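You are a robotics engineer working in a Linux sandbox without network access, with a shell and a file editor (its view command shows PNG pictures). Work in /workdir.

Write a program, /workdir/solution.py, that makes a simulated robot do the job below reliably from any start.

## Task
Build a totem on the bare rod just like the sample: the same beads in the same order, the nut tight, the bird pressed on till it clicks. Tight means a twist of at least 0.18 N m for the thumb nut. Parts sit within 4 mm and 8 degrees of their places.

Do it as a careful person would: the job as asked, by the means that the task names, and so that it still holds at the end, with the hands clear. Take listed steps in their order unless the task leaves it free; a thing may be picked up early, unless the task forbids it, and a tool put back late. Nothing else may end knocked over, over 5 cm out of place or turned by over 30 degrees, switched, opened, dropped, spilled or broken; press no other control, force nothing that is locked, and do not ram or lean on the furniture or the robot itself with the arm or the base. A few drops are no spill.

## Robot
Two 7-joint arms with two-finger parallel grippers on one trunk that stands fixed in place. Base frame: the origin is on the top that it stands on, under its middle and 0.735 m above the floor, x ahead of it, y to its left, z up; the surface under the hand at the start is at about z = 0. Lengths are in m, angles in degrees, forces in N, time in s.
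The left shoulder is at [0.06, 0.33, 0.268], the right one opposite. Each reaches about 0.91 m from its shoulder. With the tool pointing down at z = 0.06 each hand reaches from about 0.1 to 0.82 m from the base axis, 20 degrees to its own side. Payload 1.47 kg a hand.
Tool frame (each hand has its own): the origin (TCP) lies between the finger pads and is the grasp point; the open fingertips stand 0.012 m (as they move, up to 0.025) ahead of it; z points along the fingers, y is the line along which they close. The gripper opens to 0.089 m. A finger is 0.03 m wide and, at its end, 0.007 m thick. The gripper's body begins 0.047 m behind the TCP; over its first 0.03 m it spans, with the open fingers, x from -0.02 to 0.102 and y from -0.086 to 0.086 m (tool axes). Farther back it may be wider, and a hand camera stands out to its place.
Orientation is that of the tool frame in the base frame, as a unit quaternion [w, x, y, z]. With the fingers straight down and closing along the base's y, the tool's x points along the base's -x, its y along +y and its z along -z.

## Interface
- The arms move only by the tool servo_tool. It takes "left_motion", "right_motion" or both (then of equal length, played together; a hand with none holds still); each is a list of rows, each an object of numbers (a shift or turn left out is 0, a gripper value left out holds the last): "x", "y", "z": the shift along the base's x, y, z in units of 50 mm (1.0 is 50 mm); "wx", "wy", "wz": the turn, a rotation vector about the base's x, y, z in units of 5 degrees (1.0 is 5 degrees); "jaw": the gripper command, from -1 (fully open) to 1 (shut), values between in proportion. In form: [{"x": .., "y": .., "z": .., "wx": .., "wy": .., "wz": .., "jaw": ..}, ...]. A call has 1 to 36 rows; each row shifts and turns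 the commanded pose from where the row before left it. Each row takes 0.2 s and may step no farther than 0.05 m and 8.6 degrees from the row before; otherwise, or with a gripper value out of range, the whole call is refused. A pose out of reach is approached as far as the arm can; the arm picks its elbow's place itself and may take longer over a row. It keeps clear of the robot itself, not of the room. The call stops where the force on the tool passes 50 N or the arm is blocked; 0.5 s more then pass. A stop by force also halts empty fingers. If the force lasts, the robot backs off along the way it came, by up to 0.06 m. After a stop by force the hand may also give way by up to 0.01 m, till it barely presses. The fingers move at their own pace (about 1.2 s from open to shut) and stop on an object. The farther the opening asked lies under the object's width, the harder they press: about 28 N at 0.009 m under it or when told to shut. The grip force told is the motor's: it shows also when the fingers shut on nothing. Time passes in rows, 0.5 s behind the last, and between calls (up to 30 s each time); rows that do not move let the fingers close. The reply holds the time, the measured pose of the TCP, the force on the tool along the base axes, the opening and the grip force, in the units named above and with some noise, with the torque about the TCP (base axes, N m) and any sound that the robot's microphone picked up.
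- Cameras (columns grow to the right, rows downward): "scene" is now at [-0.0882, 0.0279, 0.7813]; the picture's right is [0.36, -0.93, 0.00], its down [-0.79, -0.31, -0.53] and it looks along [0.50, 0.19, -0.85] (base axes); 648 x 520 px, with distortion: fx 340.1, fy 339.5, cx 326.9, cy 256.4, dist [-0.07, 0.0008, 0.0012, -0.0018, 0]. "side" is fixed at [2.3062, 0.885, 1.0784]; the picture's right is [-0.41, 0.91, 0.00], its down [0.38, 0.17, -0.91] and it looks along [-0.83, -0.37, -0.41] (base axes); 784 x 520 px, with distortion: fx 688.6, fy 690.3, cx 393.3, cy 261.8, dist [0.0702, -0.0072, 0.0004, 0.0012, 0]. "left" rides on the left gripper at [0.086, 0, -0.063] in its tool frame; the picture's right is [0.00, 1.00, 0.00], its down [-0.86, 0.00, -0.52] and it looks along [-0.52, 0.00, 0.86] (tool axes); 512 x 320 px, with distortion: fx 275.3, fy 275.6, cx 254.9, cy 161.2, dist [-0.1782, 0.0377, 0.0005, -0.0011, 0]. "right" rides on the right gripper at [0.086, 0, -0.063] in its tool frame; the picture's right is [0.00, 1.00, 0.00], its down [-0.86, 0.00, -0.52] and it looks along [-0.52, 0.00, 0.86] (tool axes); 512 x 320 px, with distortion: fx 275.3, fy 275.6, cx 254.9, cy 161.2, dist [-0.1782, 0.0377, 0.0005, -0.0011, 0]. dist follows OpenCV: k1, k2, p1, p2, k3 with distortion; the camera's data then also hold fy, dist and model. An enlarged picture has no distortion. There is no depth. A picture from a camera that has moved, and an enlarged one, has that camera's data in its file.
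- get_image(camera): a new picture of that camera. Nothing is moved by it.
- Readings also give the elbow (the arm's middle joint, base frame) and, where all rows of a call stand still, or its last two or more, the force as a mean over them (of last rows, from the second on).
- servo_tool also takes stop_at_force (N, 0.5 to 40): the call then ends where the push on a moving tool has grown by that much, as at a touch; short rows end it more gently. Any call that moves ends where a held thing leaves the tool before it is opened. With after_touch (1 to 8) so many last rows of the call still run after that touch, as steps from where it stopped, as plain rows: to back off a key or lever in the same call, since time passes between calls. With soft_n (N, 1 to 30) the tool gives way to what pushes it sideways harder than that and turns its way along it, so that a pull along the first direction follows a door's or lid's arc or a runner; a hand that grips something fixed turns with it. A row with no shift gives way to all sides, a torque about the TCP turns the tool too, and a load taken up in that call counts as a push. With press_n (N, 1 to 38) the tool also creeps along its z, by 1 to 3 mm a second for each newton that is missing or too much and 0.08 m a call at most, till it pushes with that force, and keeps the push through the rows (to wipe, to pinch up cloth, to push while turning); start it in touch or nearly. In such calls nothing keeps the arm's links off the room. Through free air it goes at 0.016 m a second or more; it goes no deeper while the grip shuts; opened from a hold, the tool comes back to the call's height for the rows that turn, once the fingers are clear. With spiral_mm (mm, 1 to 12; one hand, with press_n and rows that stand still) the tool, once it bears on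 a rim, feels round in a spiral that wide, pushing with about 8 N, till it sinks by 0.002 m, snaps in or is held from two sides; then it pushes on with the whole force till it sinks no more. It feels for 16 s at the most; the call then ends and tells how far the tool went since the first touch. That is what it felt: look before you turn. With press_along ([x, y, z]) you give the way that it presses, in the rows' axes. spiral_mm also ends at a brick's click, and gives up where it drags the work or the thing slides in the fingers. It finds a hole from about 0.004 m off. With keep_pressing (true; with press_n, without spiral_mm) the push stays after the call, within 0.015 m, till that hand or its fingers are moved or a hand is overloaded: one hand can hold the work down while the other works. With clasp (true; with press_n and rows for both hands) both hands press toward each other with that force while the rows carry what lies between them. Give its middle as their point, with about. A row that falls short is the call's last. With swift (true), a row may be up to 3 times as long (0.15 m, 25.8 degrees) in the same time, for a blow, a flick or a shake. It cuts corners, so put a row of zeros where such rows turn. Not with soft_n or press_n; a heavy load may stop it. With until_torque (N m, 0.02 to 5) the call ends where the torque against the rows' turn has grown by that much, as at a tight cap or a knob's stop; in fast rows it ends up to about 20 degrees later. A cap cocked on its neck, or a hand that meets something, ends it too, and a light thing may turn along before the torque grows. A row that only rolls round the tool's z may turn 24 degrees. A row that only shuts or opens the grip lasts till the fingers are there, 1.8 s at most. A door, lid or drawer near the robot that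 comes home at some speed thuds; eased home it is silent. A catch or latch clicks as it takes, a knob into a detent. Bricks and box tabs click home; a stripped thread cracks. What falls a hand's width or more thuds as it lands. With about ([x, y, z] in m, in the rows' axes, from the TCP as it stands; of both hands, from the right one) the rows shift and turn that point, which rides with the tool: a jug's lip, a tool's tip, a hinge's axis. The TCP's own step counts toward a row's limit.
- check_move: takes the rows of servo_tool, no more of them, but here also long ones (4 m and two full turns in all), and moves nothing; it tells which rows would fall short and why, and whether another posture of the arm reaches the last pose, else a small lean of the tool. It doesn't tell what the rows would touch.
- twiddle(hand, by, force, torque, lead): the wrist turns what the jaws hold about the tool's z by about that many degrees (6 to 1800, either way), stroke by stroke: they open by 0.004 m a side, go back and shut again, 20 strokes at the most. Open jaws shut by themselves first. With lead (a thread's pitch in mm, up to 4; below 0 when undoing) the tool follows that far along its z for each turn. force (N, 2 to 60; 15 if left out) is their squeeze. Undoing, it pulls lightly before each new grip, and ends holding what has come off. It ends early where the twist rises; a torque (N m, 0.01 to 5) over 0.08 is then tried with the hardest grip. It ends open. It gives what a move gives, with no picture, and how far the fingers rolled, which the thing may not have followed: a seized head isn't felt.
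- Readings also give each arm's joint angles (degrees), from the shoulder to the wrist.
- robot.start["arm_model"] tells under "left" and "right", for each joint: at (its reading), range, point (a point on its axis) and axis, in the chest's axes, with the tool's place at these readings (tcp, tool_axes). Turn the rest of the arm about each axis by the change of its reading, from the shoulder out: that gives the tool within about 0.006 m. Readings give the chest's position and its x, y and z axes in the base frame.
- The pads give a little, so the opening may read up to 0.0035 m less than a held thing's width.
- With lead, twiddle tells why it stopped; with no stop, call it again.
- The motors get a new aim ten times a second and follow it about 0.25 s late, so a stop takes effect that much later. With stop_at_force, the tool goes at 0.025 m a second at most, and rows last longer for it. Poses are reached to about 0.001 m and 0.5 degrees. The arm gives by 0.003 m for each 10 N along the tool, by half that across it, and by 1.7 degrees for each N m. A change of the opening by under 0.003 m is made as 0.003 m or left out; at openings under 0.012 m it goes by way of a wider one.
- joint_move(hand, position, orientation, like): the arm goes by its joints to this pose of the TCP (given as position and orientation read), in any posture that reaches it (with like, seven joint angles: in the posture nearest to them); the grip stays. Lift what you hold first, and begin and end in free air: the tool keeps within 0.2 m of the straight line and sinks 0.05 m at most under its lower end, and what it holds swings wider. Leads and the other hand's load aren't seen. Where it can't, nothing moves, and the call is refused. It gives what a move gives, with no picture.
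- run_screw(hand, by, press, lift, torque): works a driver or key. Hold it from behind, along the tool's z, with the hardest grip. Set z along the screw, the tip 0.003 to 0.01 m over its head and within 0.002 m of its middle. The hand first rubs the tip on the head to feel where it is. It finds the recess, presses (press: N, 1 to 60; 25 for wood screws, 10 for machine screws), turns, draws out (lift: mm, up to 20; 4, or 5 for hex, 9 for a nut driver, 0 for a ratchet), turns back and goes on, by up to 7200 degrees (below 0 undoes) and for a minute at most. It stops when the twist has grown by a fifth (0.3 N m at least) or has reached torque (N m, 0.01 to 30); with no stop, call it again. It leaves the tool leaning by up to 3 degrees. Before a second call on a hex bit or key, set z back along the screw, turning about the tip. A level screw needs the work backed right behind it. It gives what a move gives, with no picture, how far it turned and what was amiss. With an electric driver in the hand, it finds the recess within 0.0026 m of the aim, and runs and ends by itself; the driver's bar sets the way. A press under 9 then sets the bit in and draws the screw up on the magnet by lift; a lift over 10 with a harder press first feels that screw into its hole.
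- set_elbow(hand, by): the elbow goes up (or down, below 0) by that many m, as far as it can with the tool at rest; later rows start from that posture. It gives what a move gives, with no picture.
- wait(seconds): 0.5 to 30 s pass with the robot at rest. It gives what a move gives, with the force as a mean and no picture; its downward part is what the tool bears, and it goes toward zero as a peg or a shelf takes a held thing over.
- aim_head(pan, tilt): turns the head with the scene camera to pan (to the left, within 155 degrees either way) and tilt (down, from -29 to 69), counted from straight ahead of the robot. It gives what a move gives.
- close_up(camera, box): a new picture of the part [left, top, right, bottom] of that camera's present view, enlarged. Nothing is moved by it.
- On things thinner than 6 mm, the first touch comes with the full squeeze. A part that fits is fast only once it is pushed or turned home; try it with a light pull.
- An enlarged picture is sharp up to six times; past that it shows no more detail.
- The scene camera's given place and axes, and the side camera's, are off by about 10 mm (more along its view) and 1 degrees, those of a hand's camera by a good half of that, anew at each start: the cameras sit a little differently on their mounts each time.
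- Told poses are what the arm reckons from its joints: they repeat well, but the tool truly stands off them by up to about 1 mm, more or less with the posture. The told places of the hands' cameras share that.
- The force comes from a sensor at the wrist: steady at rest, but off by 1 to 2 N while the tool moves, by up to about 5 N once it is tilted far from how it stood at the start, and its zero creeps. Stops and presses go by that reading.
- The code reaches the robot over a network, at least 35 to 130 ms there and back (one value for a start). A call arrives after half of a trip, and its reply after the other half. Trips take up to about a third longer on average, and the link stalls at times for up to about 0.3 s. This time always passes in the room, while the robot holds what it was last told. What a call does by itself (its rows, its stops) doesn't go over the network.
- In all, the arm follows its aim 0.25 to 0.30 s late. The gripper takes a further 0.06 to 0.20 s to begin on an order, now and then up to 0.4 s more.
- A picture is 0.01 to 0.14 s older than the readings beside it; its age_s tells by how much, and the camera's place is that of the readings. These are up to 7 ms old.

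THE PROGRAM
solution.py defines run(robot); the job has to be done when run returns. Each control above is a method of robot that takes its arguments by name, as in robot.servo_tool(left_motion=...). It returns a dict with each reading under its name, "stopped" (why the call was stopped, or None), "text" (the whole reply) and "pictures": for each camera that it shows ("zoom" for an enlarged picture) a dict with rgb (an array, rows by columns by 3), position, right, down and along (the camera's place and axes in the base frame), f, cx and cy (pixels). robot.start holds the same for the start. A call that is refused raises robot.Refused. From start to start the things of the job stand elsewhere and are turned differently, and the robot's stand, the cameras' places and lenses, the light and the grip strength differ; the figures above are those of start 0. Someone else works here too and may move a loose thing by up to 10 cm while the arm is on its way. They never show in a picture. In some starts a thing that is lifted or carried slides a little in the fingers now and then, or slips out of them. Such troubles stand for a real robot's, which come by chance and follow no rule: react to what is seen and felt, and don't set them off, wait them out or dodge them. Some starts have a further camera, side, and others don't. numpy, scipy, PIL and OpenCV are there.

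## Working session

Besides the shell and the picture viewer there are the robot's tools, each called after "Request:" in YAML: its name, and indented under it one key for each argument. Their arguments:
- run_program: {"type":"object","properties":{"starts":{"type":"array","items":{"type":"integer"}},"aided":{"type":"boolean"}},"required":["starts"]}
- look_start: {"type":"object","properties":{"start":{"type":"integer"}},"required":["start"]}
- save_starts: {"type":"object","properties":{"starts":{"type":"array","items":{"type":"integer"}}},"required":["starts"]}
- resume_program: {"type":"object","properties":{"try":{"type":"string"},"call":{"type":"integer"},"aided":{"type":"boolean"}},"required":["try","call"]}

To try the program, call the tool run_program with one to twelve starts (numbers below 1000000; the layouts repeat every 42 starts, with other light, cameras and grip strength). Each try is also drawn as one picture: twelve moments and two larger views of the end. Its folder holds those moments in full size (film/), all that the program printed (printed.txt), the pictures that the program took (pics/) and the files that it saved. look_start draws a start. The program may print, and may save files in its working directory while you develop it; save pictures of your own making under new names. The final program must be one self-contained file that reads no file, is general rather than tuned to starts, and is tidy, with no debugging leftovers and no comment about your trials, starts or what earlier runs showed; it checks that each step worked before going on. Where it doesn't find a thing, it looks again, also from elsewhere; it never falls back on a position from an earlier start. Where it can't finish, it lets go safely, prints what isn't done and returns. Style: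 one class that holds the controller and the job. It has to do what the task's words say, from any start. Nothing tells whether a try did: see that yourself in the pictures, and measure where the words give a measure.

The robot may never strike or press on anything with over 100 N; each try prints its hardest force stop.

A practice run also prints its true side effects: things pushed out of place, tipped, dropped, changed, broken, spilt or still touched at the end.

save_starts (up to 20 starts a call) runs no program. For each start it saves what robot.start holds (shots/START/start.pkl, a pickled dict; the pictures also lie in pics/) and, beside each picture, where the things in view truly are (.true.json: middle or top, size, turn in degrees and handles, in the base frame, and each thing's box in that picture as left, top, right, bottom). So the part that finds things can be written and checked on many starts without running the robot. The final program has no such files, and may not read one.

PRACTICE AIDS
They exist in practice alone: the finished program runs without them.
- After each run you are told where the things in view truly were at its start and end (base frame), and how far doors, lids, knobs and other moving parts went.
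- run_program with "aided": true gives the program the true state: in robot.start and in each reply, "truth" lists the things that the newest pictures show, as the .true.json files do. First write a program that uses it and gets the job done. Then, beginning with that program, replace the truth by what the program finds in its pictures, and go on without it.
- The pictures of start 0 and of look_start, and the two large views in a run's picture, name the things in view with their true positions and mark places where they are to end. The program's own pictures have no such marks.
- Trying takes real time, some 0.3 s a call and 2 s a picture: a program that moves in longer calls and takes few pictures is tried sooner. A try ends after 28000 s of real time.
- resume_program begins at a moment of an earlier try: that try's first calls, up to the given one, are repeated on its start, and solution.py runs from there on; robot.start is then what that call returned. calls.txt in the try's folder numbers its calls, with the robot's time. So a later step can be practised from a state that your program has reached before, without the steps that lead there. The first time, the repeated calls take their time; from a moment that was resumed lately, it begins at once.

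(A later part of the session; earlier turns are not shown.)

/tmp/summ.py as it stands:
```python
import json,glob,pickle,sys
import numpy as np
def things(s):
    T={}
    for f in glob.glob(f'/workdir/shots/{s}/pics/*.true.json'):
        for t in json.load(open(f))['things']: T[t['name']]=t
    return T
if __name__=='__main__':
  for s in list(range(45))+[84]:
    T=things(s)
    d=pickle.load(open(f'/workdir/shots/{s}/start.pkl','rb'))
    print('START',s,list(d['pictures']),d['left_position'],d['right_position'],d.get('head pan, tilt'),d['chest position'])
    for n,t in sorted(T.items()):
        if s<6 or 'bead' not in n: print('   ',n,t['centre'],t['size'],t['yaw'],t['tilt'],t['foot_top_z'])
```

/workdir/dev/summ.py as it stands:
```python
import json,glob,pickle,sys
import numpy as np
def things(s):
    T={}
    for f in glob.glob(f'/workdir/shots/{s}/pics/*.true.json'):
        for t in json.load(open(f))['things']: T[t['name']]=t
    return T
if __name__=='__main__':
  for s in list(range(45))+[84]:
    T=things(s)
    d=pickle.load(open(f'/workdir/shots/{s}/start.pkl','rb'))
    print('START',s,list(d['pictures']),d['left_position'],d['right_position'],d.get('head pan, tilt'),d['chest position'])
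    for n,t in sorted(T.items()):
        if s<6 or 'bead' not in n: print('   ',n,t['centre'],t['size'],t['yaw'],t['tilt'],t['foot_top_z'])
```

```bash
cd /workdir/dev; cat parts/50_job.py parts/90_run.py
```

```text
    # ------------------------------------------------------------------ looking around

    def use(self, hand):
        """Makes room for a hand by parking the other one."""
        self.park(self.other(hand))
        return hand

    def overviews(self, hand):
        """Pictures of all parts of the table, one by one."""
        for x, y, yaw in ((0.3, 0.05, 300), (0.6, 0.05, 20), (0.55, 0.35, 100), (0.25, 0.4, 190)):
            if self.watch(self.use(hand), np.array([x, y, 0]), (0.5, 0.55, 0.6), (20, 30, 10), range(yaw - 40, yaw + 41, 20)):
                yield self.look(hand)

    def survey(self):
        """Finds the two towers from afar, then the loose things, and with them how the cameras sit on their mounts."""
        self.move("right", np.r_[self.pose("right")[0][:2], 0.41])
        views = []
        for yaw in (90, 55, 110, 35, 130, 15):
            if self.watch("right", np.array([0.35, 0.25, 0.1]), (0.65, 0.7), (45, 35), (yaw, yaw - 10, yaw + 10)):
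                views.append(self.look("right"))
                if len(views) > 1 and self.find_towers(views):
                    break
        self.require("stand" in self.things, "the sample and the stand were not found")
        views += self.overviews("left")
        self.adjust(list(self.things.values()), views, (12, 10, 8, 6, 4, 3), mounts=True)
        self.identify([*self.TURNED, "bird"], views)
        self.adjust(list(self.things.values()), views, (4, 3, 2, 2), mounts=True)
        self.table += [thing.position for thing in self.things.values()]

    def side_views(self, tower):
        """Pictures of a tower from the side, one by one, each from another place."""
        for hand in self.HANDS:
            for yaws in (range(0, 360, 20), *(range(first, first + 120, 20) for first in (0, 120, 240))):
                if self.watch(self.use(hand), self.things[tower].position + [0, 0, 0.16], (0.36, 0.42, 0.5), (70, 60, 50), yaws):
                    yield self.look(hand)

    def read_sample(self):
        """The sample's beads from the bottom up, once two pictures agree on a stack that fills the rod."""
        readings = []
        for view in self.side_views("sample"):
            beads = self.read_totem("sample", view)
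            if beads in readings and self.stack_top(beads) > self.ROD_TOP - 0.04:
                return beads
            readings.append(beads)
        raise RuntimeError("the sample could not be read")

    def confirm(self, name, views, least=GOOD_MATCH):
        """Refits a thing near its known pose. False, with nothing changed, if the pictures do not show it there."""
        known = self.things[name]
        fit = self.best_fit([self.thing(name, known.position, known.axes, known.leeway)], views, spans=(14, 8, 4, 2.5, 2))
        if fit.score > least:
            self.things[name] = fit
        return fit.score > least

    def review(self, name, views):
        """Brings the poses of the loose things that the newest picture shows up to date. True if the named one is among them."""
        shown = [other for other, thing in self.things.items() if other not in ("stand", "sample")
                 and self.visible(views[-1], thing.position + 1.3 * thing.kind.cloud[::7] @ thing.axes.T).all()]
        missing = self.identify([other for other in shown if other != name and not self.confirm(other, views)], views)
        if name in self.things and self.confirm(name, views):
            return True
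        return name not in self.identify([name] + [other for other in missing if other in self.things], views, tumbled=True)

    def search(self, name, near):
        """Looks for a thing that has gone astray: around a point first, then all over the table, and on the rod."""
        def pictures():
            for hand in self.HANDS:
                for yaws in (range(0, 360, 20), *(range(first, first + 120, 20) for first in (0, 120, 240))):
                    if self.watch(self.use(hand), near * [1, 1, 0], (0.36, 0.42, 0.5), (25, 35, 15, 45), yaws):
                        yield self.look(hand)
                yield from self.overviews(hand)

        views = []
        for view in pictures():
            views.append(view)
            if self.on_rod(name, view):
                return self.threaded.append(name)
            if len(views) > 1 and self.review(name, views[-3:]):
                return None
        raise RuntimeError("it was not found")

    def seat(self, name):
        """The height of a thing's middle once it is home."""
        return (self.BIRD_FOOT if name == "bird" else self.stack_top()) + self.kinds[name].height / 2

    def on_rod(self, name, view):
        """Whether the picture shows the thing on the rod, right on top of what is there already."""
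        place = self.things["stand"].position + (self.seat(name) + self.NUT_TRAVEL * (name == "nut")) * self.UP
        turns = range(0, 360, 20) if name == "bird" else (0,)
        fit = self.best_fit([self.thing(name, place, self.turn("z", yaw), self.THREADED) for yaw in turns], [view])
        return fit.score > 0.35 and np.linalg.norm(fit.position - place) < 0.007

    # ------------------------------------------------------------------ picking up and setting down

    def grasps(self, thing):
        """Groups of tool axes that close across a thing's hole, the upright ones first, and the place for the tool."""
        kind, upright = thing.kind, abs(thing.axes[2, 2]) > 0.99
        across = thing.axes[:, 0] if upright else np.cross(self.UP, thing.axes[:, 2])
        heading = np.degrees(np.arctan2(across[1], across[0]))
        groups = [np.arange(0, 360, 15)] if upright and kind.name != "bird" else [[heading + 90], [heading - 90]]
        for tilt in (0, -15, 15, -30, -45):
            for yaws in groups:
                R = self.facing(yaws, tilt)
                p = self.grasp_place(thing, R[0])
                if (p[2] - thing.position[2]) * abs(R[0, 2, 0]) < 0.012:
                    yield p, R

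    def grasp_place(self, thing, R):
        """Where the tool goes to take a thing: as low over its grip as the fingertips allow."""
        point = thing.position + thing.axes @ thing.kind.grip
        dip = self.fingertip(2 * thing.kind.reach - 0.003) * abs(R[2, 2]) + 0.015 * abs(R[2, 0])
        return np.r_[point[:2], max(point[2], self.support(point) + dip + 0.003)]

    @staticmethod
    def in_tool(thing, p, R):
        return Record(kind=thing.kind, position=(thing.position - p) @ R, axes=R.T @ thing.axes)

    def approach(self, name):
        """Takes a hand over a thing, if possible in a way from which that hand can go on to thread it. Gives the hand."""
        thing = self.things[name]
        opening = 2 * thing.kind.reach + 0.016
        ways = [(hand, p, R) for hand in self.HANDS for p, R in self.grasps(thing)]
        ways.sort(key=lambda way: abs(way[2][0, 2, 0]) + 0.3 * (way[0] == "right") + 0.6 * (way[2][0, :, 0] @ thing.axes[:, 2] > 0.5))
        for onward in (True, False):
            for hand, p, R in ways:
                places = np.tile(p, (len(R), 1))
                plan = [(places + 0.08 * self.UP, R), (places, R)], np.zeros(len(R))
                if not self.feasible(hand, *plan, opening=opening, work=name):
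                    continue
                load = self.in_tool(thing, p, R[0])
                if onward and not self.feasible(hand, *self.threadings(load), opening=opening, load=load, work="stand"):
                    continue
                self.grip(self.use(hand), opening)
                if self.go(hand, *plan, work=name) is not None:
                    return hand
        raise RuntimeError("it is out of reach")

    def fetch(self, name):
        """Picks a thing up and lifts it. Gives the hand that holds it."""
        expected = self.things[name]
        hand = self.approach(name)
        views = [self.look(hand)]
        if not self.review(name, views):
            self.astray = self.things.pop(name).position
        self.require(name in self.things, "it is no longer where it was")
        thing, R = self.things[name], self.pose(hand)[1]
        self.require(np.linalg.norm(thing.position - expected.position) < 0.012, "it lies elsewhere now")
        if abs(thing.axes[2, 2]) < 0.99:
            R = self.turn("z", np.degrees(np.arctan(R[:, 1] @ thing.axes[:, 2] / (np.cross(R[:, 1], self.UP) @ thing.axes[:, 2])))) @ R
        p = self.grasp_place(thing, R)
        self.move(hand, p + 0.05 * self.UP, R)
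        down = self.move(hand, p, R, stop_at_force=5)
        views.append(self.look(hand))
        there = self.confirm(name, views[1:], 0.25) and np.linalg.norm(self.things[name].position - thing.position) < 0.005
        if not (down and there):
            self.shift(hand, 0.08 * self.UP)
            raise RuntimeError("it moved, or something is in the way")
        thing = self.thing(name, thing.position, thing.axes, np.maximum(thing.leeway, [0, 0, 0.0012, 0, 0, 0]))
        self.adjust([thing], views, (4, 2.5, 2))
        self.grip(hand, 0)
        p, R = self.pose(hand)
        thing.position = thing.position - R[:, 1] * ((thing.position + thing.axes @ thing.kind.grip - p) @ R[:, 1])
        thing.leeway = np.r_[0.003, 0.003, 0.0001, thing.leeway[3:].clip(0.03 * (name == "bird"), 0.1)]
        self.best_fit([thing], [self.look(hand)])
        if self.opening(hand) < 0.015 or thing.score < 0.25:
            self.let_go(hand, 2 * thing.kind.reach + 0.016)
            raise RuntimeError("the fingers missed it")
        self.held[hand] = self.in_tool(thing, p, R)
        self.taken_at = p[2] - self.support(p), R
        del self.things[name]
        self.require(self.shift(hand, 0.08 * self.UP), "the lift was stopped")
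        self.load_slid(hand, self.look(hand))
        return hand

    def load_slid(self, hand, view):
        """Checks that the load is still between the fingers, and notes where it is if it has slid. True if it has."""
        was = self.carried(hand)
        guesses = [self.thing(was.kind.name, was.position - drop * self.UP, was.axes, self.SLIDING) for drop in np.arange(0, 0.02, 0.003)]
        now = self.best_fit(guesses, [view])
        self.require(self.opening(hand) > 0.015 and now.score > 0.25, "it slipped")
        if np.linalg.norm(now.position - was.position) < 0.002 and now.axes[:, 2] @ was.axes[:, 2] > np.cos(np.radians(2.5)):
            return False
        self.held[hand] = self.in_tool(now, *self.pose(hand))
        self.require(self.held[hand].position[2] < self.fingertip(self.opening(hand)) - 0.002, "it slid to the fingertips")
        return True

    def let_go(self, hand, opening):
        """Opens the fingers and draws the hand back along them."""
        self.grip(hand, opening)
        self.held[hand] = None
        self.shift(hand, -0.08 * self.pose(hand)[1][:, 2])

    def set_down(self, hand):
        """Puts the load down as it lay before, on a free spot that lies well for both arms."""
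        load, (height, R) = self.held[hand], self.taken_at
        corners = np.array(self.table)[self.dice.integers(len(self.table), size=(400, 3))]
        spots = np.einsum("ij,ijk->ik", self.dice.dirichlet(np.ones(3), 400), corners)[:, :2]
        room = np.min([np.linalg.norm(spots - (x, y), axis=1) - radius for _, x, y, radius, _ in self.columns()], axis=0)
        cost = 15 * np.linalg.norm(spots - (0.42, 0.03), axis=1) + 150 * np.maximum(0.07 - room, 0)
        best = np.repeat(np.argsort(cost)[:40], 4)
        p, R = np.c_[spots[best], np.full(len(best), height)], self.turn("z", self.dice.uniform(0, 360, len(best))) @ R
        opening = self.opening(hand) + 0.016
        choice = self.go(hand, [(p + 0.08 * self.UP, R), (p, R)], cost[best], opening=opening, load=load)
        self.require(choice is not None, "there is no place to put it down")
        self.move(hand, p[choice] - 0.0005 * self.UP, stop_at_force=4)
        thing = self.carried(hand)
        self.astray = thing.position
        self.let_go(hand, opening)

    def free_hands(self):
        """After a setback: puts down what a hand still holds, and lets a fallen thing come to rest."""
        for _ in range(3):
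            for hand in [hand for hand in self.HANDS if self.held[hand]]:
                self.command("wait", seconds=2)
                if self.opening(hand) < 0.015:
                    self.astray, self.held[hand] = self.pose(hand)[0], None
                    continue
                try:
                    self.set_down(hand)
                except (RuntimeError, self.robot.Refused) as trouble:
                    print("Setting down:", trouble)

    # ------------------------------------------------------------------ threading

    def threadings(self, load):
        """Poses and costs of the ways to thread a load: look at the rod twice, slip it on, swing the hand aside, lower, draw back.

        With the fingers down the palm meets the rod's tip early, so the hand may swing about the bead, which the rod holds upright.
        """
        kind, seat = load.kind, self.seat(load.kind.name)
        through = max(self.ROD_TOP - kind.height / 2 - 0.004, seat)
        rows = []
        for axis in [load.axes[:, 2]] + [-load.axes[:, 2]] * (kind.name not in self.ONE_WAY_UP):
            lean = np.degrees(np.arctan2(-axis[0], -axis[2]))
            for swung in (lean, 50, -75) if abs(lean) < 115 else ():
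                if kind.name not in self.FASTENERS and abs(swung - lean) < 95:
                    falls = (0.005, 0.02, 0.035, 0.05, 0.065, 0.08)
                else:
                    falls = (0,) if swung == lean else ()
                rows += [(yaw, lean, swung, np.degrees(np.arcsin(axis[1])), min(seat + fall, through), 24 * fall + 4 * (swung != lean))
                         for yaw in range(0, 360, 20) for fall in falls]
        yaw, lean, swung, skew, low, cost = np.reshape(rows, (-1, 6)).T
        R, aside = (self.turn("z", yaw) @ self.turn("x", skew) @ self.facing(0, tilt) for tilt in (lean, swung))

        def place(height, axes):
            return self.things["stand"].position + np.multiply.outer(height, self.UP) - axes @ load.position, axes

        over = place(self.ROD_TOP + kind.height / 2 + 0.015, R)
        back = over[0] - R[:, :, 2] * (0.04 + 0.045 * R[:, 2, :1].clip(0, 1))
        lowered = place(low, aside)
        return [(back + 0.03 * R[:, :, 1], R), (back - 0.03 * R[:, :, 1], R), over, place(through, R), place(through, aside),
                lowered, (lowered[0] - 0.08 * aside[:, :, 2], aside)], cost

    def rod_tip(self, views):
        """Where two close pictures show the rod's tip, or None if the stand is not where it was."""
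        stand = self.things["stand"]
        stand = self.best_fit([self.thing("stand", stand.position, stand.axes)], views)
        rod = self.best_fit([self.thing("rod", stand.position, stand.axes, self.UPRIGHT_ROD)], views, spans=(5, 4, 3, 2, 2))
        return rod.position + self.ROD_TOP * rod.axes[:, 2] if rod.score > 0.15 else None

    def slip_on(self, hand, tip):
        """Lowers the load over the rod's tip, feeling for the hole if need be. True if it went on."""
        def sunk():
            return tip[2] - self.carried(hand).position[2] + self.held[hand].kind.height / 2

        self.shift(hand, np.r_[tip[:2] - self.carried(hand).position[:2], sunk() + 0.005])
        self.shift(hand, -0.013 * self.UP, step=0.001, stop_at_force=3)
        if sunk() < 0.005 and self.opening(hand) > 0.015:
            self.servo(hand, [{}] * 2, press_n=4, spiral_mm=4, press_along=[0, 0, -1])
        if sunk() < 0.005:
            self.shift(hand, 0.03 * self.UP)
            return False
        return True

    def swivel(self, hand, spin):
        """Turns the hand about the middle of its load."""
        self.shift(hand, np.zeros(3), spin, about=(self.pose(hand)[1] @ self.held[hand].position).tolist())

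    def slide(self, hand, height, free_torque):
        """Slides a threaded bead till its middle is at this height. A bead that cants in the fingers is set straight again."""
        for force in (4, 5, 6, 8, 10, 12):
            for _ in range(4):
                heading = np.cross(self.pose(hand)[1][:, 1], self.UP)
                cant = (self.torque(hand) - free_torque) @ heading
                if abs(cant) > 0.07:
                    self.swivel(hand, heading * np.sign(cant) * np.radians(2))
            gap = self.carried(hand).position[2] - height
            if abs(gap) < 0.003 or self.opening(hand) < 0.015 or self.shift(hand, -gap * self.UP, stop_at_force=force):
                return

    def sink(self, hand, R, height, free_torque):
        """Takes a bead from the rod's tip down to this height, with the hand swung to the given axes on the way."""
        spin = self.spin(self.pose(hand)[1], R)
        if np.linalg.norm(spin) > 0.1:
            self.slide(hand, self.ROD_TOP - self.held[hand].kind.height / 2 - 0.004, free_torque)
            slack = 0.07 * spin / np.linalg.norm(spin)
            self.swivel(hand, spin + slack)
            self.swivel(hand, -slack)
        self.slide(hand, height, free_torque)

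    def thread(self, hand):
        """Puts the load on the rod, as far down as it goes without force or as the hand can take it."""
        for _ in range(4):
            load = self.held[hand]
            poses, cost = self.threadings(load)
            choice = self.go(hand, poses, cost, opening=self.opening(hand) + 0.014, load=load, work="stand")
            self.require(choice is not None, "this hand cannot bring it to the rod")
            _, beside, over, _, _, (p, R), _ = [(p[choice], R[choice]) for p, R in poses]
            views = [self.look(hand)]
            self.require(self.move(hand, *beside), "the move over the rod was stopped")
            views.append(self.look(hand))
            if self.load_slid(hand, views[-1]):
                continue
            tip = self.rod_tip(views)
            if tip is None:
                self.require(self.find_towers(views) or self.find_towers(list(self.overviews(hand))), "the stand is gone")
                continue
            self.require(self.move(hand, *over), "the move over the rod was stopped")
            free_torque = self.torque(hand)
            if self.slip_on(hand, tip):
                if load.kind.name in self.FASTENERS:
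                    self.shift(hand, (p[2] - self.pose(hand)[0][2]) * self.UP, step=0.002, stop_at_force=4)
                else:
                    self.sink(hand, R, (p + R @ load.position)[2], free_torque)
                return
        raise RuntimeError("it does not go on the rod")

    def mount(self, name):
        """Gets a thing onto the rod, with a new attempt after each setback."""
        for _ in range(10):
            try:
                if name not in self.things:
                    self.search(name, self.astray)
                if name in self.threaded:
                    return
                hand = self.fetch(name)
                self.thread(hand)
                if name == "bird":
                    self.click(hand)
                self.astray = self.things["stand"].position
                self.let_go(hand, self.opening(hand) + 0.014)
                if self.on_rod(name, self.look(hand)):
                    self.threaded.append(name)
                    return
            except (RuntimeError, self.robot.Refused) as trouble:
                print(f"The {name}: {trouble}.")
                self.free_hands()
        raise RuntimeError(f"the {name} is not on the rod")

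    # ------------------------------------------------------------------ nut and bird

    def tighten(self):
        """Spins the nut down with the fingertips till it is tight."""
        yaw = np.arange(0, 360, 20.0)
        p = np.tile(self.things["stand"].position + (self.stack_top() + self.NUT_TRAVEL + 0.012) * self.UP, (len(yaw), 1))
        poses = [(p + 0.06 * self.UP, self.facing(yaw))] + [(p, self.facing(yaw - roll)) for roll in (0, 75, 150)]
        for hand in self.HANDS:
            self.grip(self.use(hand), 0.046)
            choice = self.go(hand, poses, 0 * yaw, work="stand")
            if choice is not None:
                break
        self.require(choice is not None, "no hand can turn the nut")
        self.move(hand, p[choice], stop_at_force=4)
        for _ in range(6):
            reply = self.command("twiddle", hand=hand, by=1800, force=15, torque=0.26, lead=1.25)
            if "torque asked" in (reply["stopped"] or ""):
                break
        self.let_go(hand, 0.05)

    def click(self, hand):
        """Presses the held bird home."""
        self.shift(hand, -0.008 * self.UP, step=0.001, stop_at_force=24)
        self.crowned = "snap" in self.state["text"]

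    def work(self):
        try:
            self.survey()
            for name in self.read_sample():
                self.mount(name)
            self.mount("nut")
            self.tighten()
            self.mount("bird")
        except (RuntimeError, self.robot.Refused) as trouble:
            print(f"Not done: {trouble}.")
        for hand in self.HANDS:
            self.park(hand)


def run(robot):
    TotemBuilder(robot).work()
```

```bash
cd /workdir/dev; cat dbg.py r_all.py data.py sub.py mk.sh; ls /workdir/runs | tail -30
```

```text
import pickle, os, time, traceback
np.set_printoptions(precision=4,suppress=True,linewidth=200)
SHORT={'totem':'stand','thumb':'nut'}
class Dbg(TotemBuilder):
    calls=0; shots=0; verbose=False; saving=True; truth={}
    def __init__(s,robot,resume=None):
        s.logf=open('log.txt','w'); s.cpu=time.process_time()
        if resume:
            s.__dict__.update(pickle.load(open(resume,'rb'))); s.robot=robot; s.kinds=s.catalogue()
            for t in [*s.things.values(),*filter(None,s.held.values())]: t.kind=s.kinds[t.kind.name]
            if 'left_position' in robot.start: s.state=robot.start
        else: super().__init__(robot); s.truth={}; s.learn(robot.start)
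    def log(s,*a): print('[%d %.0f]'%(s.calls,s.state['t']),*a,file=s.logf,flush=True)
    def brain(s): 
        d={k:v for k,v in s.__dict__.items() if k not in('robot','logf','cpu')}; d['state']={k:v for k,v in s.state.items() if k!='pictures'}; return d
    def keep(s,name):
        pickle.dump(s.brain(),open(f'{s.calls}_{name}.ckpt','wb')); s.log('==== CKPT',name,'cpu %.0f'%(time.process_time()-s.cpu))
    def learn(s,r):
        s.truth={**s.truth,**{SHORT.get(t['name'].split()[0],t['name'].split()[0]):t for t in r.get('truth',[])}}
    def true(s,n):
        t=s.truth.get(n)
        if not t: return None
        p=np.array(t['centre'],float)
        if n in('stand','sample'): p[2]=0
        return p
    def err(s,n,p):
        return '' if s.true(n) is None else 'err %s tilt %s'%(((p-s.true(n))*1000).round(1),s.truth[n]['tilt'])
    def command(s,control,**a):
        s.calls+=1
        try: r=super().command(control,**a)
        except s.robot.Refused as e: s.log('REFUSED',control,e); raise
        std=('stopped in row','stops so far','hardest press','t:','left_','right_','chest','head pan','left joints allow','right joints allow','truth','The force is a mean','force mean')
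        extra=[l for l in r['text'].split('\n') if not l.startswith(std)]
        h=a.get('hand','right' if 'right_motion' in a else 'left')
        if s.verbose or extra or r['stopped']: s.log('  ',control[:5],h[0],r[h+'_position'],'F',r[h+'_wrist_force'],'T',r[h+'_ft_torque'],'o',r[h+'_opening'],r[h+'_grasp_force'],(r['stopped'] or '').replace('the force on the tool changed by as much as was asked; the commanded pose now lies on the row\'s line, as far along as the tool got','FORCE'),extra or '')
        return r
    def look(s,hand):
        s.calls+=1; r=s.robot.get_image(camera=hand); s.learn(r); pic=r['pictures'][hand]
        if s.saving: pickle.dump((pic,s.brain(),hand),open(f'v{s.calls}.pkl','wb'))
        v=s.develop(hand,pic); v.call=s.calls; return v
    def survey(s):
        super().survey(); s.log('survey',' '.join('%s %.2f'%(n[:4],t.score)+('' if s.true(n) is None else '/%.0f'%(1000*np.linalg.norm((t.position-s.true(n))[:2]))) for n,t in s.things.items()),'MISSING',set(s.kinds)-set(s.things)-{'rod'},[(m[:3]*1000).round(1) for m in s.mounts.values()])
    def read_totem(s,t,v):
        r=super().read_totem(t,v); s.log('read',v.call,' '.join(r)); return r
    def mount(s,n): s.keep(n); return super().mount(n)
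    def tighten(s): s.keep('tighten'); return super().tighten()
    def search(s,n,*a):
        s.keep('search'); r=super().search(n,*a); t=s.things.get(n); s.log('FOUND',n,'on rod' if t is None else (t.position,t.axes[:,2],round(t.score,2),s.err(n,t.position))); return r
    def approach(s,n):
        t0=time.process_time(); h=super().approach(n); R=s.pose(h)[1]; s.log('approach',n,h,'tilt %.0f'%np.degrees(np.arcsin(-R[2,0])),'cpu %.0f'%(time.process_time()-t0)); return h
    def best_fit(s,*a,**k):
        s.fit=super().best_fit(*a,**k); return s.fit
    def confirm(s,n,v,*a):
        r=super().confirm(n,v,*a); 
        if not r or s.fit.score<.55: s.log('  confirm',n,v[-1].call,r,'%.2f'%s.fit.score,s.err(n,s.fit.position))
        return r
    def load_slid(s,h,v):
        w=s.carried(h); 
        try: return super().load_slid(h,v)
        finally: s.log('  load',v.call,'%.2f'%s.fit.score,'slide %.1f'%((s.fit.position-w.position)[2]*1000),'turn %.1f'%np.degrees(np.arccos(min(1,s.fit.axes[:,2]@w.axes[:,2]))),'o',s.opening(h),s.state[h+'_grasp_force'],s.err(w.kind.name,s.carried(h).position))
    def thread(s,h): s.keep('thread'); return super().thread(h)
    def rod_tip(s,v):
        t=super().rod_tip(v); h=v[0].hand; c=s.carried(h); R=s.pose(h)[1]; x=''
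        if t is not None and s.true('stand') is not None: x='err %s REL(tool) %s'%(((t-s.true('stand')-[0,0,.288])*1000).round(1),(((t-s.true('stand')-[0,0,.288])-(c.position-s.true(c.kind.name)))@R*1000).round(1))
        s.log('  tip',v[0].call,'%.2f'%s.fit.score,None if t is None else ((t-s.things['stand'].position-[0,0,.288])*1000).round(1),'lean %.0f'%np.degrees(np.arctan2(-R[2,0],-R[2,2])),x); return t
    def swivel(s,h,w): super().swivel(h,w); s.log('  swivel %.0f'%np.degrees(np.linalg.norm(w)),s.torque(h))
    def let_go(s,h,o):
        if s.held[h]: R=s.pose(h)[1]; s.log('  let go, above seat %.0f'%((s.carried(h).position[2]-s.seat(s.held[h].kind.name))*1000),'lean %.0f'%np.degrees(np.arctan2(-R[2,0],-R[2,2])),'F',s.force(h))
        return super().let_go(h,o)
    def on_rod(s,n,v):
        r=super().on_rod(n,v); s.log('  on_rod',n,v.call,r,'%.2f'%s.fit.score,((s.fit.position-s.things['stand'].position-[0,0,s.seat(n)])*1000).round(1)); return r
    def require(s,c,t):
        if not c: s.log('TROUBLE',t)
        return super().require(c,t)
    def work(s):
        try: super().work()
        finally: s.log('end cpu %.0f'%(time.process_time()-s.cpu))
def run(robot): Dbg(robot).work()
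import sys,glob,pickle,os,subprocess,time,numpy as np,cv2
from types import SimpleNamespace as Record
np.set_printoptions(precision=4,suppress=True,linewidth=190)
src=''.join(open(f).read() for f in sorted(glob.glob('/workdir/dev/parts/[0-8]*.py')))
open('/tmp/prog.py','w').write(src); sys.path.insert(0,'/tmp')
import prog; TB=prog.TotemBuilder
SHORT={'totem':'stand','thumb':'nut'}
def rundir(run): return sorted(glob.glob(f'/workdir/runs/{run}'))[-1] if not run.startswith('/') else run
def revive(d):
    s=TB.__new__(TB); s.__dict__.update(d); s.kinds=s.catalogue()
    for t in [*s.things.values(),*filter(None,s.held.values())]: t.kind=s.kinds[t.kind.name]
    return s
def load(run,call):
    pic,d,h=pickle.load(open(f'{rundir(run)}/v{call}.pkl','rb')); s=revive(d); v=s.develop(h,pic); v.call=call; return s,v
def ckpt(run,name): return revive(pickle.load(open(glob.glob(f'{rundir(run)}/{name}*.ckpt')[0],'rb')))
def calls(run): return sorted(int(os.path.basename(f)[1:-4]) for f in glob.glob(f'{rundir(run)}/v*.pkl'))
def draw(s,v,things,span=2,k=3,box=None):
    im=cv2.resize(v.rgb.clip(0,255).astype(np.uint8),None,fx=k,fy=k,interpolation=cv2.INTER_CUBIC)
    for t in things:
        e=s.edges(v,t,span)
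        if e is None: continue
        uv=s.project(v,e.points)
        for a,n,o,w in zip(uv,e.normals,e.offset,e.weight):
            cv2.circle(im,tuple(((a+.5)*k*4).astype(int).tolist()),4,(255,255,255),-1,cv2.LINE_AA,2)
            cv2.circle(im,tuple(((a+n*o+.5)*k*4).astype(int).tolist()),4,(255,0,0) if w>.5 else (0,0,255),-1,cv2.LINE_AA,2)
    if box is not None: im=im[max(box[1],0)*k:box[3]*k,max(box[0],0)*k:box[2]*k]
    return im
def crop(s,v,t,r=90,k=3,span=2,at=None):
    u=s.project(v,t.position if at is None else at).astype(int).clip(r,np.array(v.label.shape[::-1])-r)
    im=draw(s,v,[t],span,k,(u[0]-r,u[1]-r,u[0]+r,u[1]+r)).copy(); cv2.putText(im,str(v.call),(3,16),0,.6,(255,0,0),2); return im
def save(ims,cols=3):
    while len(ims)%cols and len(ims)>cols: ims.append(ims[0]*0)
    cv2.imwrite('/tmp/m.png',np.vstack([np.hstack(ims[i:i+cols]) for i in range(0,len(ims),cols)])[:,:,::-1])
import glob
def sub(a,b,n=1):
    hits=[p for p in sorted(glob.glob('/workdir/dev/parts/*.py')) if a in open(p).read()]
    assert len(hits)==1,(hits,a); s=open(hits[0]).read(); assert n==0 or s.count(a)==1,('many',a); open(hits[0],'w').write(s.replace(a,b))
def method(name,text):
    """replace a whole method (with its decorator)"""
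    import re
    for p in sorted(glob.glob('/workdir/dev/parts/*.py')):
        s=open(p).read(); m=re.search(r'(    @staticmethod\n)?    def %s\(.*?\n(?=\n    (@|def |# -)|\Z)'%name,s,re.S)
        if m: open(p,'w').write(s[:m.start()]+text+s[m.end()+(0 if text else 1):]); return
    raise KeyError(name)
#!/bin/bash
cd /workdir/dev; cat parts/[0-8]*.py "$@" > ../solution.py
017_start22
018_start22
019_start22
020_start22
021_start22
022_start22
023_start0
023_start14
023_start19
023_start26
023_start3
023_start31
023_start5
023_start9
024_start3
024_start31
025_start19
025_start3
025_start31
026_start19
026_start3
027_start19
027_start3
028_start19
029_start19
030_start19
031_start0
031_start19
031_start22
031_start3
```

```bash
cd /workdir/runs; cat 031_start3/log.txt | cut -c1-260; echo; cat 031_start3/printed.txt | head -20
```

```text
[25 40] survey samp 0.68/2 stan 0.52/1 melo 0.75/2 sauc 0.74/1 nut 0.73/1 ball 0.68/1 bell 0.67/3 berr 0.67/3 cone 0.66/1 drum 0.66/1 barr 0.64/1 diam 0.63/1 bird 0.59/2 MISSING set() [array([-2.5, -0.8, -5.7]), array([-4.6,  1.9, -3. ])]
[28 50] read 28 ball saucer melon drum diamond bell berry
[30 51] read 30 ball saucer melon drum diamond bell berry
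[30 51] ==== CKPT ball cpu 10
[33 58] approach ball left tilt 0 cpu 2
[34 58]   confirm bird 34 True 0.54 err [ 2.   0.5 -0.1] tilt 84
[41 64]   load 41 0.92 slide 0.5 turn 1.3 o 0.0477 27.5 err [1.8 0.3 1.3] tilt 0
[41 64] ==== CKPT thread cpu 12
[46 72]   load 46 0.88 slide -0.0 turn 1.4 o 0.0477 27.9 err [ 1.4 -1.6  1.2] tilt 0
[46 72]   tip 44 0.75 [-0.1 -0.8  0.2] lean 0 err [0.9 0.1 0.1] REL(tool) [-0.   1.8  1. ]
[51 81]   swivel 54 [-0.07  0.07  0.02]
[52 82]   swivel 4 [0.01 0.01 0.04]
[53 90]   let go, above seat 5 lean 50 F [ 0.2 -0.7 -0.6]
[56 92]   on_rod ball 56 True 0.69 [ 0.2 -0.7  1. ]
[56 92] ==== CKPT saucer cpu 14
[59 98] approach saucer left tilt 0 cpu 2
[67 105]   load 67 0.84 slide 0.9 turn 0.4 o 0.0547 26.7 err [ 1.4 -0.7  1.2] tilt 0
[67 105] ==== CKPT thread cpu 16
[72 111]   load 72 0.83 slide 0.8 turn 0.9 o 0.0547 27.6 err [1.2 0.9 0.9] tilt 0
[72 111]   tip 70 0.65 [0.  0.6 0.5] lean 0 err [1.  1.5 0.4] REL(tool) [-0.6 -0.1  0.5]
[77 119]   swivel 54 [-0.04 -0.02  0.08]
[78 120]   swivel 4 [0.04 0.02 0.04]
[79 122]    servo l [0.5041, 0.2081, 0.2743] F [1.4, -0.8, 0.1] T [0.04, 0.05, 0.06] o 0.0552 27.8 stopped in row 1 (left hand): FORCE 
[80 128]    servo l [0.5043, 0.208, 0.1372] F [1.5, -1.1, -1.0] T [0.05, 0.03, 0.04] o 0.0552 27.3 stopped in row 6 (left hand): FORCE 
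[81 130]   let go, above seat 6 lean 50 F [ 2.4 -2.   0.5]
[84 132]   on_rod saucer 84 True 0.80 [ 0.2 -0.3  1.2]
[84 132] ==== CKPT melon cpu 18
[88 139] approach melon left tilt 0 cpu 2
[89 139]   confirm bird 89 True 0.52 err [-2.  -1.6 -0.1] tilt 84
[96 146]   load 96 0.81 slide 0.3 turn 0.3 o 0.0456 27.6 err [0.5 1.7 0.1] tilt 0
[96 146] ==== CKPT thread cpu 21
[100 151]   load 100 0.72 slide -0.5 turn 1.5 o 0.0456 27.5 err [-3.  -1.3 -0.4] tilt 0
[100 151]   tip 98 0.91 [-1.4  0.6  0.9] lean -0 err [-0.4  1.5  0.9] REL(tool) [ 3.2  2.  -1.3]
[103 156]    servo l [0.5004, 0.2169, 0.3143] F [-0.7, -0.3, -0.1] T [-0.05, 0.06, 0.0] o 0.0456 27.0 stopped in row 11 (left hand): FORCE 
[104 166]    servo l [0.4995, 0.2165, 0.2536] F [0.2, -0.1, -0.3] T [-0.02, 0.04, 0.01] o 0.0456 27.3  ['the left tool went since the first touch: [-0.0011, -0.0004, -0.0604]']
[106 170]   swivel 79 [-0.18 -0.23  0.2 ]
[107 171]   swivel 4 [ 0.09 -0.08  0.2 ]
[108 172]   swivel 2 [ 0.09 -0.03  0.21]
[109 173]    servo l [0.4982, 0.208, 0.2496] F [0.5, -0.6, -1.3] T [0.11, 0.02, 0.16] o 0.0456 27.0 stopped in row 1 (left hand): FORCE 
[110 175]    servo l [0.4979, 0.2082, 0.2357] F [0.3, -0.6, -1.1] T [0.08, 0.02, 0.16] o 0.0456 26.6 stopped in row 1 (left hand): FORCE 
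[111 180]   let go, above seat 5 lean -75 F [ 0.6 -0.5 -0.6]
[114 182]   on_rod melon 114 True 0.66 [-0.6  0.7  0.3]
[114 182] ==== CKPT drum cpu 22
[117 187] approach drum left tilt -0 cpu 1
[118 187]   confirm bird 118 False 0.36 err [ 1.2 -4.9 -0.1] tilt 84
[125 194]   load 125 0.47 slide 0.6 turn 0.2 o 0.0408 27.1 err [-0.5  1.4  0.9] tilt 0
[125 194] ==== CKPT thread cpu 24
[131 200]   load 131 0.50 slide 0.8 turn 0.4 o 0.0408 27.0 err [-1.   1.2  1.2] tilt 0
[131 200]   tip 129 0.94 [-1.2 -0.5  0.1] lean 0 err [-0.2  0.4  0.1] REL(tool) [-1.   0.3  1.1]
[135 208]   let go, above seat 80 lean 0 F [ 0.3  0.  -0.8]
[138 211]   on_rod drum 138 True 0.64 [-1.  -1.5  0.9]
[138 211] ==== CKPT diamond cpu 25
[141 217] approach diamond left tilt -0 cpu 2
[149 225]   load 149 0.93 slide 0.1 turn 1.7 o 0.0515 27.1 err [-0.1  1.2  0.8] tilt 0
[149 225] ==== CKPT thread cpu 27
[154 231]   load 154 0.89 slide 0.3 turn 1.5 o 0.0515 27.2 err [-1.3  0.6  0.9] tilt 0
[154 231]   tip 152 0.84 [-1.1  0.1  0.6] lean -0 err [-0.1  1.   0.5] REL(tool) [-0.2  1.2  0.4]
[157 235]    servo l [0.5001, 0.2166, 0.3114] F [-0.2, 0.2, -0.7] T [-0.03, 0.01, 0.01] o 0.0515 27.0 stopped in row 10 (left hand): FORCE 
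[158 248]    servo l [0.4978, 0.2171, 0.2417] F [1.6, 0.0, 0.7] T [0.05, 0.06, 0.02] o 0.0515 27.7 stopped in row 2 (left hand): it sank and bears again, or is held from two sides; the commanded pose is now the measured one ['the left tool went since the first
[159 250]   let go, above seat 79 lean -0 F [ 0.9  0.2 -1. ]
[160 251]    servo l [0.498, 0.2169, 0.2737] F [0.4, -0.2, 0.0] T [0.01, 0.06, 0.01] o 0.0653 0.1  ['heard: thud']
[162 252]   on_rod diamond 162 True 0.81 [-1.2 -1.   0.5]
[162 252] ==== CKPT bell cpu 28
[165 257] approach bell left tilt -0 cpu 1
[173 264]   load 173 0.69 slide 0.1 turn 0.6 o 0.0515 27.8 err [-1.3  2.1  3.3] tilt 0
[173 264] ==== CKPT thread cpu 30
[178 269]   load 178 0.81 slide -0.2 turn 1.1 o 0.0515 27.2 err [-0.2  2.9  2.7] tilt 0
[178 269]   tip 176 0.84 [-1.7  0.2  0.7] lean -0 err [-0.7  1.1  0.7] REL(tool) [-1.7 -0.8  2.1]
[181 273]    servo l [0.4993, 0.2163, 0.3127] F [-0.1, 0.7, 0.0] T [0.02, 0.05, 0.01] o 0.0515 27.5 stopped in row 7 (left hand): FORCE 
[182 284]    servo l [0.4978, 0.219, 0.2479] F [0.2, 0.1, -0.8] T [-0.03, 0.03, 0.02] o 0.0515 27.6  ['the left tool went since the first touch: [-0.0011, 0.0024, -0.0647]']
[183 285]   let go, above seat 50 lean 1 F [ 0.2  0.  -0.9]
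[186 288]   on_rod bell 186 True 0.73 [-2.4  0.1  0.6]
[186 288] ==== CKPT berry cpu 31
[189 293] approach berry left tilt 0 cpu 1
[197 300]   load 197 0.91 slide 0.4 turn 0.5 o 0.0355 28.4 err [-0.7  1.8  0.7] tilt 0
[197 300] ==== CKPT thread cpu 33
[201 303]   load 201 0.89 slide 0.4 turn 0.7 o 0.0355 28.0 err [-0.2  1.4  0.6] tilt 0
[201 303]   tip 199 0.74 [-2.  -0.2 -0.3] lean 0 err [-1.1  0.7 -0.3] REL(tool) [-1.  -0.4  0.9]
[205 311]   let go, above seat 5 lean 0 F [ 0.7  0.  -0.2]
[208 314]   on_rod berry 208 True 0.53 [-1.6 -0.3  1.6]
[208 314] ==== CKPT nut cpu 34
[213 321] approach nut left tilt -0 cpu 1
[221 327]   load 221 0.90 slide -0.1 turn 1.5 o 0.0275 27.9 err [-1.   0.6  0.3] tilt 0
[221 327] ==== CKPT thread cpu 36
[227 334]   load 227 0.98 slide 1.0 turn 0.9 o 0.0275 27.8 err [ 1.2  1.9 -0.5] tilt 0
[227 334]   tip 225 0.67 [ 1.  -0.8  2.4] lean -0 err [2.  0.1 2.4] REL(tool) [ 2.   0.2 -2.9]
[230 339]    servo l [0.4997, 0.2172, 0.3152] F [0.1, 0.1, 0.3] T [-0.03, 0.04, 0.02] o 0.0275 28.3 stopped in row 11 (left hand): FORCE 
[231 346]    servo l [0.4986, 0.2183, 0.2946] F [-0.3, 0.1, 0.2] T [-0.06, 0.07, 0.01] o 0.0275 27.8 stopped in row 2 (left hand): it sank and bears again, or is held from two sides; the commanded pose is now the measured one ['the left tool went since the fir
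[232 347]    servo l [0.4986, 0.2183, 0.2946] F [0.2, -0.1, 0.1] T [-0.01, 0.07, 0.02] o 0.0275 27.8 stopped in row 3 (left hand): FORCE 
[232 347]   let go, above seat 7 lean -0 F [ 0.2 -0.1  0.1]
[235 350]   on_rod nut 235 True 0.40 [-0.3  2.1  9.2]
[235 350] ==== CKPT tighten cpu 37
[239 420]    twidd l [0.4989, 0.217, 0.2888] F [0.2, -0.1, 0.0] T [-0.01, 0.04, 0.01] o 0.0416 0.0  ['fingers rolled: 1057.0', 'strokes: 7']
[240 482]    twidd l [0.4986, 0.2169, 0.2856] F [0.6, -0.1, -0.2] T [0.0, 0.1, 0.01] o 0.0416 0.1  ['fingers rolled: 890.0', 'strokes: 6']
[241 518]    twidd l [0.4988, 0.2172, 0.2838] F [0.3, 0.0, -0.2] T [-0.02, 0.05, 0.01] o 0.0416 0.1 the twist at the wrist rose to the torque asked for ['fingers rolled: 221.0', 'strokes: 4', 'stopped: the twist at the wrist rose to the torque asked for']
[243 521] ==== CKPT bird cpu 38
[246 526] approach bird left tilt 0 cpu 1
[250 530]   confirm bird 250 True 0.54 err [-1.5  0.3 -0.1] tilt 84
[254 533]   load 254 0.70 slide -0.1 turn 1.2 o 0.0616 26.8 err [-1.3  0.4 -0.4] tilt 83
[254 533] ==== CKPT thread cpu 39
[259 539]   load 259 0.62 slide -0.1 turn 1.9 o 0.0616 27.7 err [1.7 0.6 1.8] tilt 2
[259 539]   tip 257 0.79 [ 0.4 -0.3 -0.6] lean 83 err [ 1.4  0.6 -0.6] REL(tool) [2.5 0.3 0.3]
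[262 543]    servo l [0.4994, 0.2095, 0.3255] F [2.2, -0.7, -0.5] T [0.13, -0.03, 0.21] o 0.0616 27.1 stopped in row 7 (left hand): FORCE 
[263 546]    servo l [0.4997, 0.2094, 0.3192] F [1.3, -0.6, 0.7] T [0.11, -0.01, 0.26] o 0.0616 27.6 stopped in row 2 (left hand): it sank and bears again, or is held from two sides; the commanded pose is now the measured one ['the left tool went since the fir
[268 549]   load 268 0.63 slide -0.5 turn 1.0 o 0.0616 27.7 err [ 1.5 -0.1  2.1] tilt 1
[268 549]   tip 266 0.78 [ 0.5 -0.3  1. ] lean 83 err [1.5 0.6 1. ] REL(tool) [1.  0.1 0.8]
[271 554]    servo l [0.4998, 0.2098, 0.3193] F [1.2, -0.7, 0.6] T [0.11, -0.01, 0.22] o 0.0616 27.8 stopped in row 14 (left hand): FORCE 
[272 556]    servo l [0.4997, 0.2095, 0.3192] F [1.3, -0.9, 0.9] T [0.09, -0.01, 0.23] o 0.0616 27.5 stopped in row 3 (left hand): FORCE 
[273 558]   let go, above seat 4 lean 83 F [-0.4 -1.1 15.5]
[276 561]   on_rod bird 276 True 0.65 [ 0.2 -1.1  3.5]
[279 567] end cpu 42
```

```bash
cd /workdir/runs; for s in 0 22; do head -c 3500 031_start$s/log.txt | cut -c1-260; echo; echo -----; done; ls 031_start0 | head -80; cat /workdir/dev/lay.py | head -40
```

```text
[24 40] survey samp 0.61/2 stan 0.69/2 bell 0.62/2 nut 0.61/2 bird 0.61/538 ball 0.56/1 sauc 0.54/1 melo 0.54/2 barr 0.50/1 berr 0.49/1 diam 0.49/1 cone 0.46/1 drum 0.45/2 MISSING set() [array([  8.5, -10.2,  10.3]), array([-3.9, -3.9, -9. ])]
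[27 48] read 27 ball saucer melon drum diamond bell berry
[30 52] read 30 ball saucer melon drum diamond bell berry
[30 52] ==== CKPT ball cpu 10
[35 62] approach ball left tilt 0 cpu 2
[36 62]   confirm berry 36 False 0.05 err [ 1.6  4.3 -0.5] tilt 0
[36 62] TROUBLE it lies elsewhere now
[38 66] approach ball left tilt -0 cpu 1
[39 66]   confirm barrel 39 False 0.13 err [-1.9 -3.2  0. ] tilt 0
[39 66]   confirm ball 39 True 0.52 err [ -5.6 -12.3   0. ] tilt 0
[42 70]   confirm ball 42 False 0.21 err [ -8.7 -21.6   0. ] tilt 0
[45 74] approach ball left tilt -0 cpu 2
[49 78]   confirm ball 49 True 0.46 err [ -6.5 -18.7  -0. ] tilt 0
[52 83] approach ball left tilt -0 cpu 2
[56 86]   confirm ball 56 False 0.19 err [ -8.4 -21.6  -0. ] tilt 0
[59 92] approach ball left tilt 0 cpu 2
[60 92]   confirm nut 60 False 0.06 err [ 0.5 -8.5 -0. ] tilt 0
[63 96]   confirm ball 63 True 0.47 err [ -1.3 -19.8  -0. ] tilt 0
[66 100] approach ball left tilt -0 cpu 2
[67 100]   confirm nut 67 False 0.06 err [ 1.3 -8.3 -0. ] tilt 0
[70 104]   confirm ball 70 False 0.19 err [ -3.1 -23.4  -0. ] tilt 0
[73 109] approach ball left tilt -0 cpu 2
[74 109]   confirm nut 74 False 0.04 err [ 2.4 -7.6 -0. ] tilt 0
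[77 113]   confirm ball 77 False 0.20 err [ -3.3 -23.3  -0. ] tilt 0
[80 118] approach ball left tilt -0 cpu 2
[81 118]   confirm nut 81 False 0.01 err [ 5.1  3.3 -0. ] tilt 0
[84 122]   confirm ball 84 False 0.16 err [ -3.6 -23.3  -0. ] tilt 0
[87 126] approach ball left tilt -0 cpu 2
[88 126]   confirm nut 88 False 0.01 err [ 4.1  4.5 -0. ] tilt 0
[91 130]   confirm ball 91 True 0.46 err [ -1.5 -20.3  -0. ] tilt 0
[95 136] approach ball left tilt 0 cpu 1
[99 140]   confirm ball 99 False 0.17 err [  2.6 -23.4  -0. ] tilt 0
[104 147] end cpu 29

-----
[25 38] survey samp 0.67/1 stan 0.74/1 diam 0.86/1 drum 0.85/1 ball 0.80/2 sauc 0.80/2 melo 0.78/3 berr 0.75/2 bell 0.74/3 barr 0.71/1 cone 0.70/1 bird 0.53/2 nut 0.46/1 MISSING set() [array([-0.4,  3.6,  0.4]), array([-2.2, -2.4, -4.7])]
[28 48] read 28 ball saucer melon drum diamond bell berry
[30 50] read 30 ball saucer melon drum diamond bell berry
[30 50] ==== CKPT ball cpu 11
[35 60] approach ball left tilt -0 cpu 2
[39 65]   confirm ball 39 False 0.01 err [ 56.8 -47.7  -0. ] tilt 0
[42 70] approach ball left tilt -0 cpu 2
[43 70]   confirm ball 43 False 0.00 err [ 58.2 -51.2  -0. ] tilt 0
[43 70] TROUBLE it lies elsewhere now
[45 75] end cpu 16

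-----
30_ball.ckpt
calls.txt
film
film.png
log.txt
pics
printed.txt
solution.py
v17.pkl
v19.pkl
v21.pkl
v24.pkl
v27.pkl
v30.pkl
v36.pkl
v39.pkl
v42.pkl
v46.pkl
v49.pkl
v5.pkl
v53.pkl
v56.pkl
v60.pkl
v63.pkl
v67.pkl
v70.pkl
v74.pkl
v77.pkl
v81.pkl
v84.pkl
v88.pkl
v9.pkl
v91.pkl
v96.pkl
v99.pkl
import sys; sys.path.insert(0,'/workdir/dev')
from summ import things
import numpy as np, cv2, pickle
W=270;k=240
tiles=[]
col={'ball':(0,150,150),'saucer':(230,200,0),'melon':(220,0,0),'drum':(200,200,200),'diamond':(0,0,255),'bell':(0,160,0),'berry':(255,120,0),'thumb':(130,90,0),'bird':(255,100,200),'barrel':(100,100,200),'cone':(200,200,100),'sample':(0,0,0),'totem':(90,90,90)}
def px(p): return (int(W-(p[1]+0.38)*k), int(W-30-p[0]*k))
for s in range(42):
    T=things(s); im=np.full((W,W,3),255,np.uint8)
    d=pickle.load(open(f'/workdir/shots/{s}/start.pkl','rb'))
    for p in ((.06,.33),(.06,-.33),(0,0)): cv2.circle(im,px(p),int(.06*k),(150,150,150),1)
    for n,t in T.items():
        c=col[n.split()[0]]; p=np.array(t['centre'][:2]); a=np.radians(t['yaw'])
        if 'totem' in n:
            R=np.array([[np.cos(a),-np.sin(a)],[np.sin(a),np.cos(a)]])
            q=np.array([px(p+R@np.array(v)*.065) for v in ((1,1),(1,-1),(-1,-1),(-1,1))])
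            cv2.polylines(im,[q],True,c,2 if 'sample' in n else 1)
        else: cv2.circle(im,px(p),int(t['size'][0]/2*k),c,-1)
    for h in('left','right'): cv2.drawMarker(im,px(d[h+'_position']),(255,0,0),cv2.MARKER_CROSS,10)
    cv2.putText(im,f"{s} n={len(T)} r={T.get('cone bead',{}).get('yaw')}",(2,14),0,.5,(255,0,0),1)
    cv2.rectangle(im,(0,0),(W-1,W-1),(0,0,0))
    tiles.append(im)
M=np.vstack([np.hstack(tiles[i*7:(i+1)*7]) for i in range(6)])
cv2.imwrite('/tmp/m.png',M[:,:,::-1])
```

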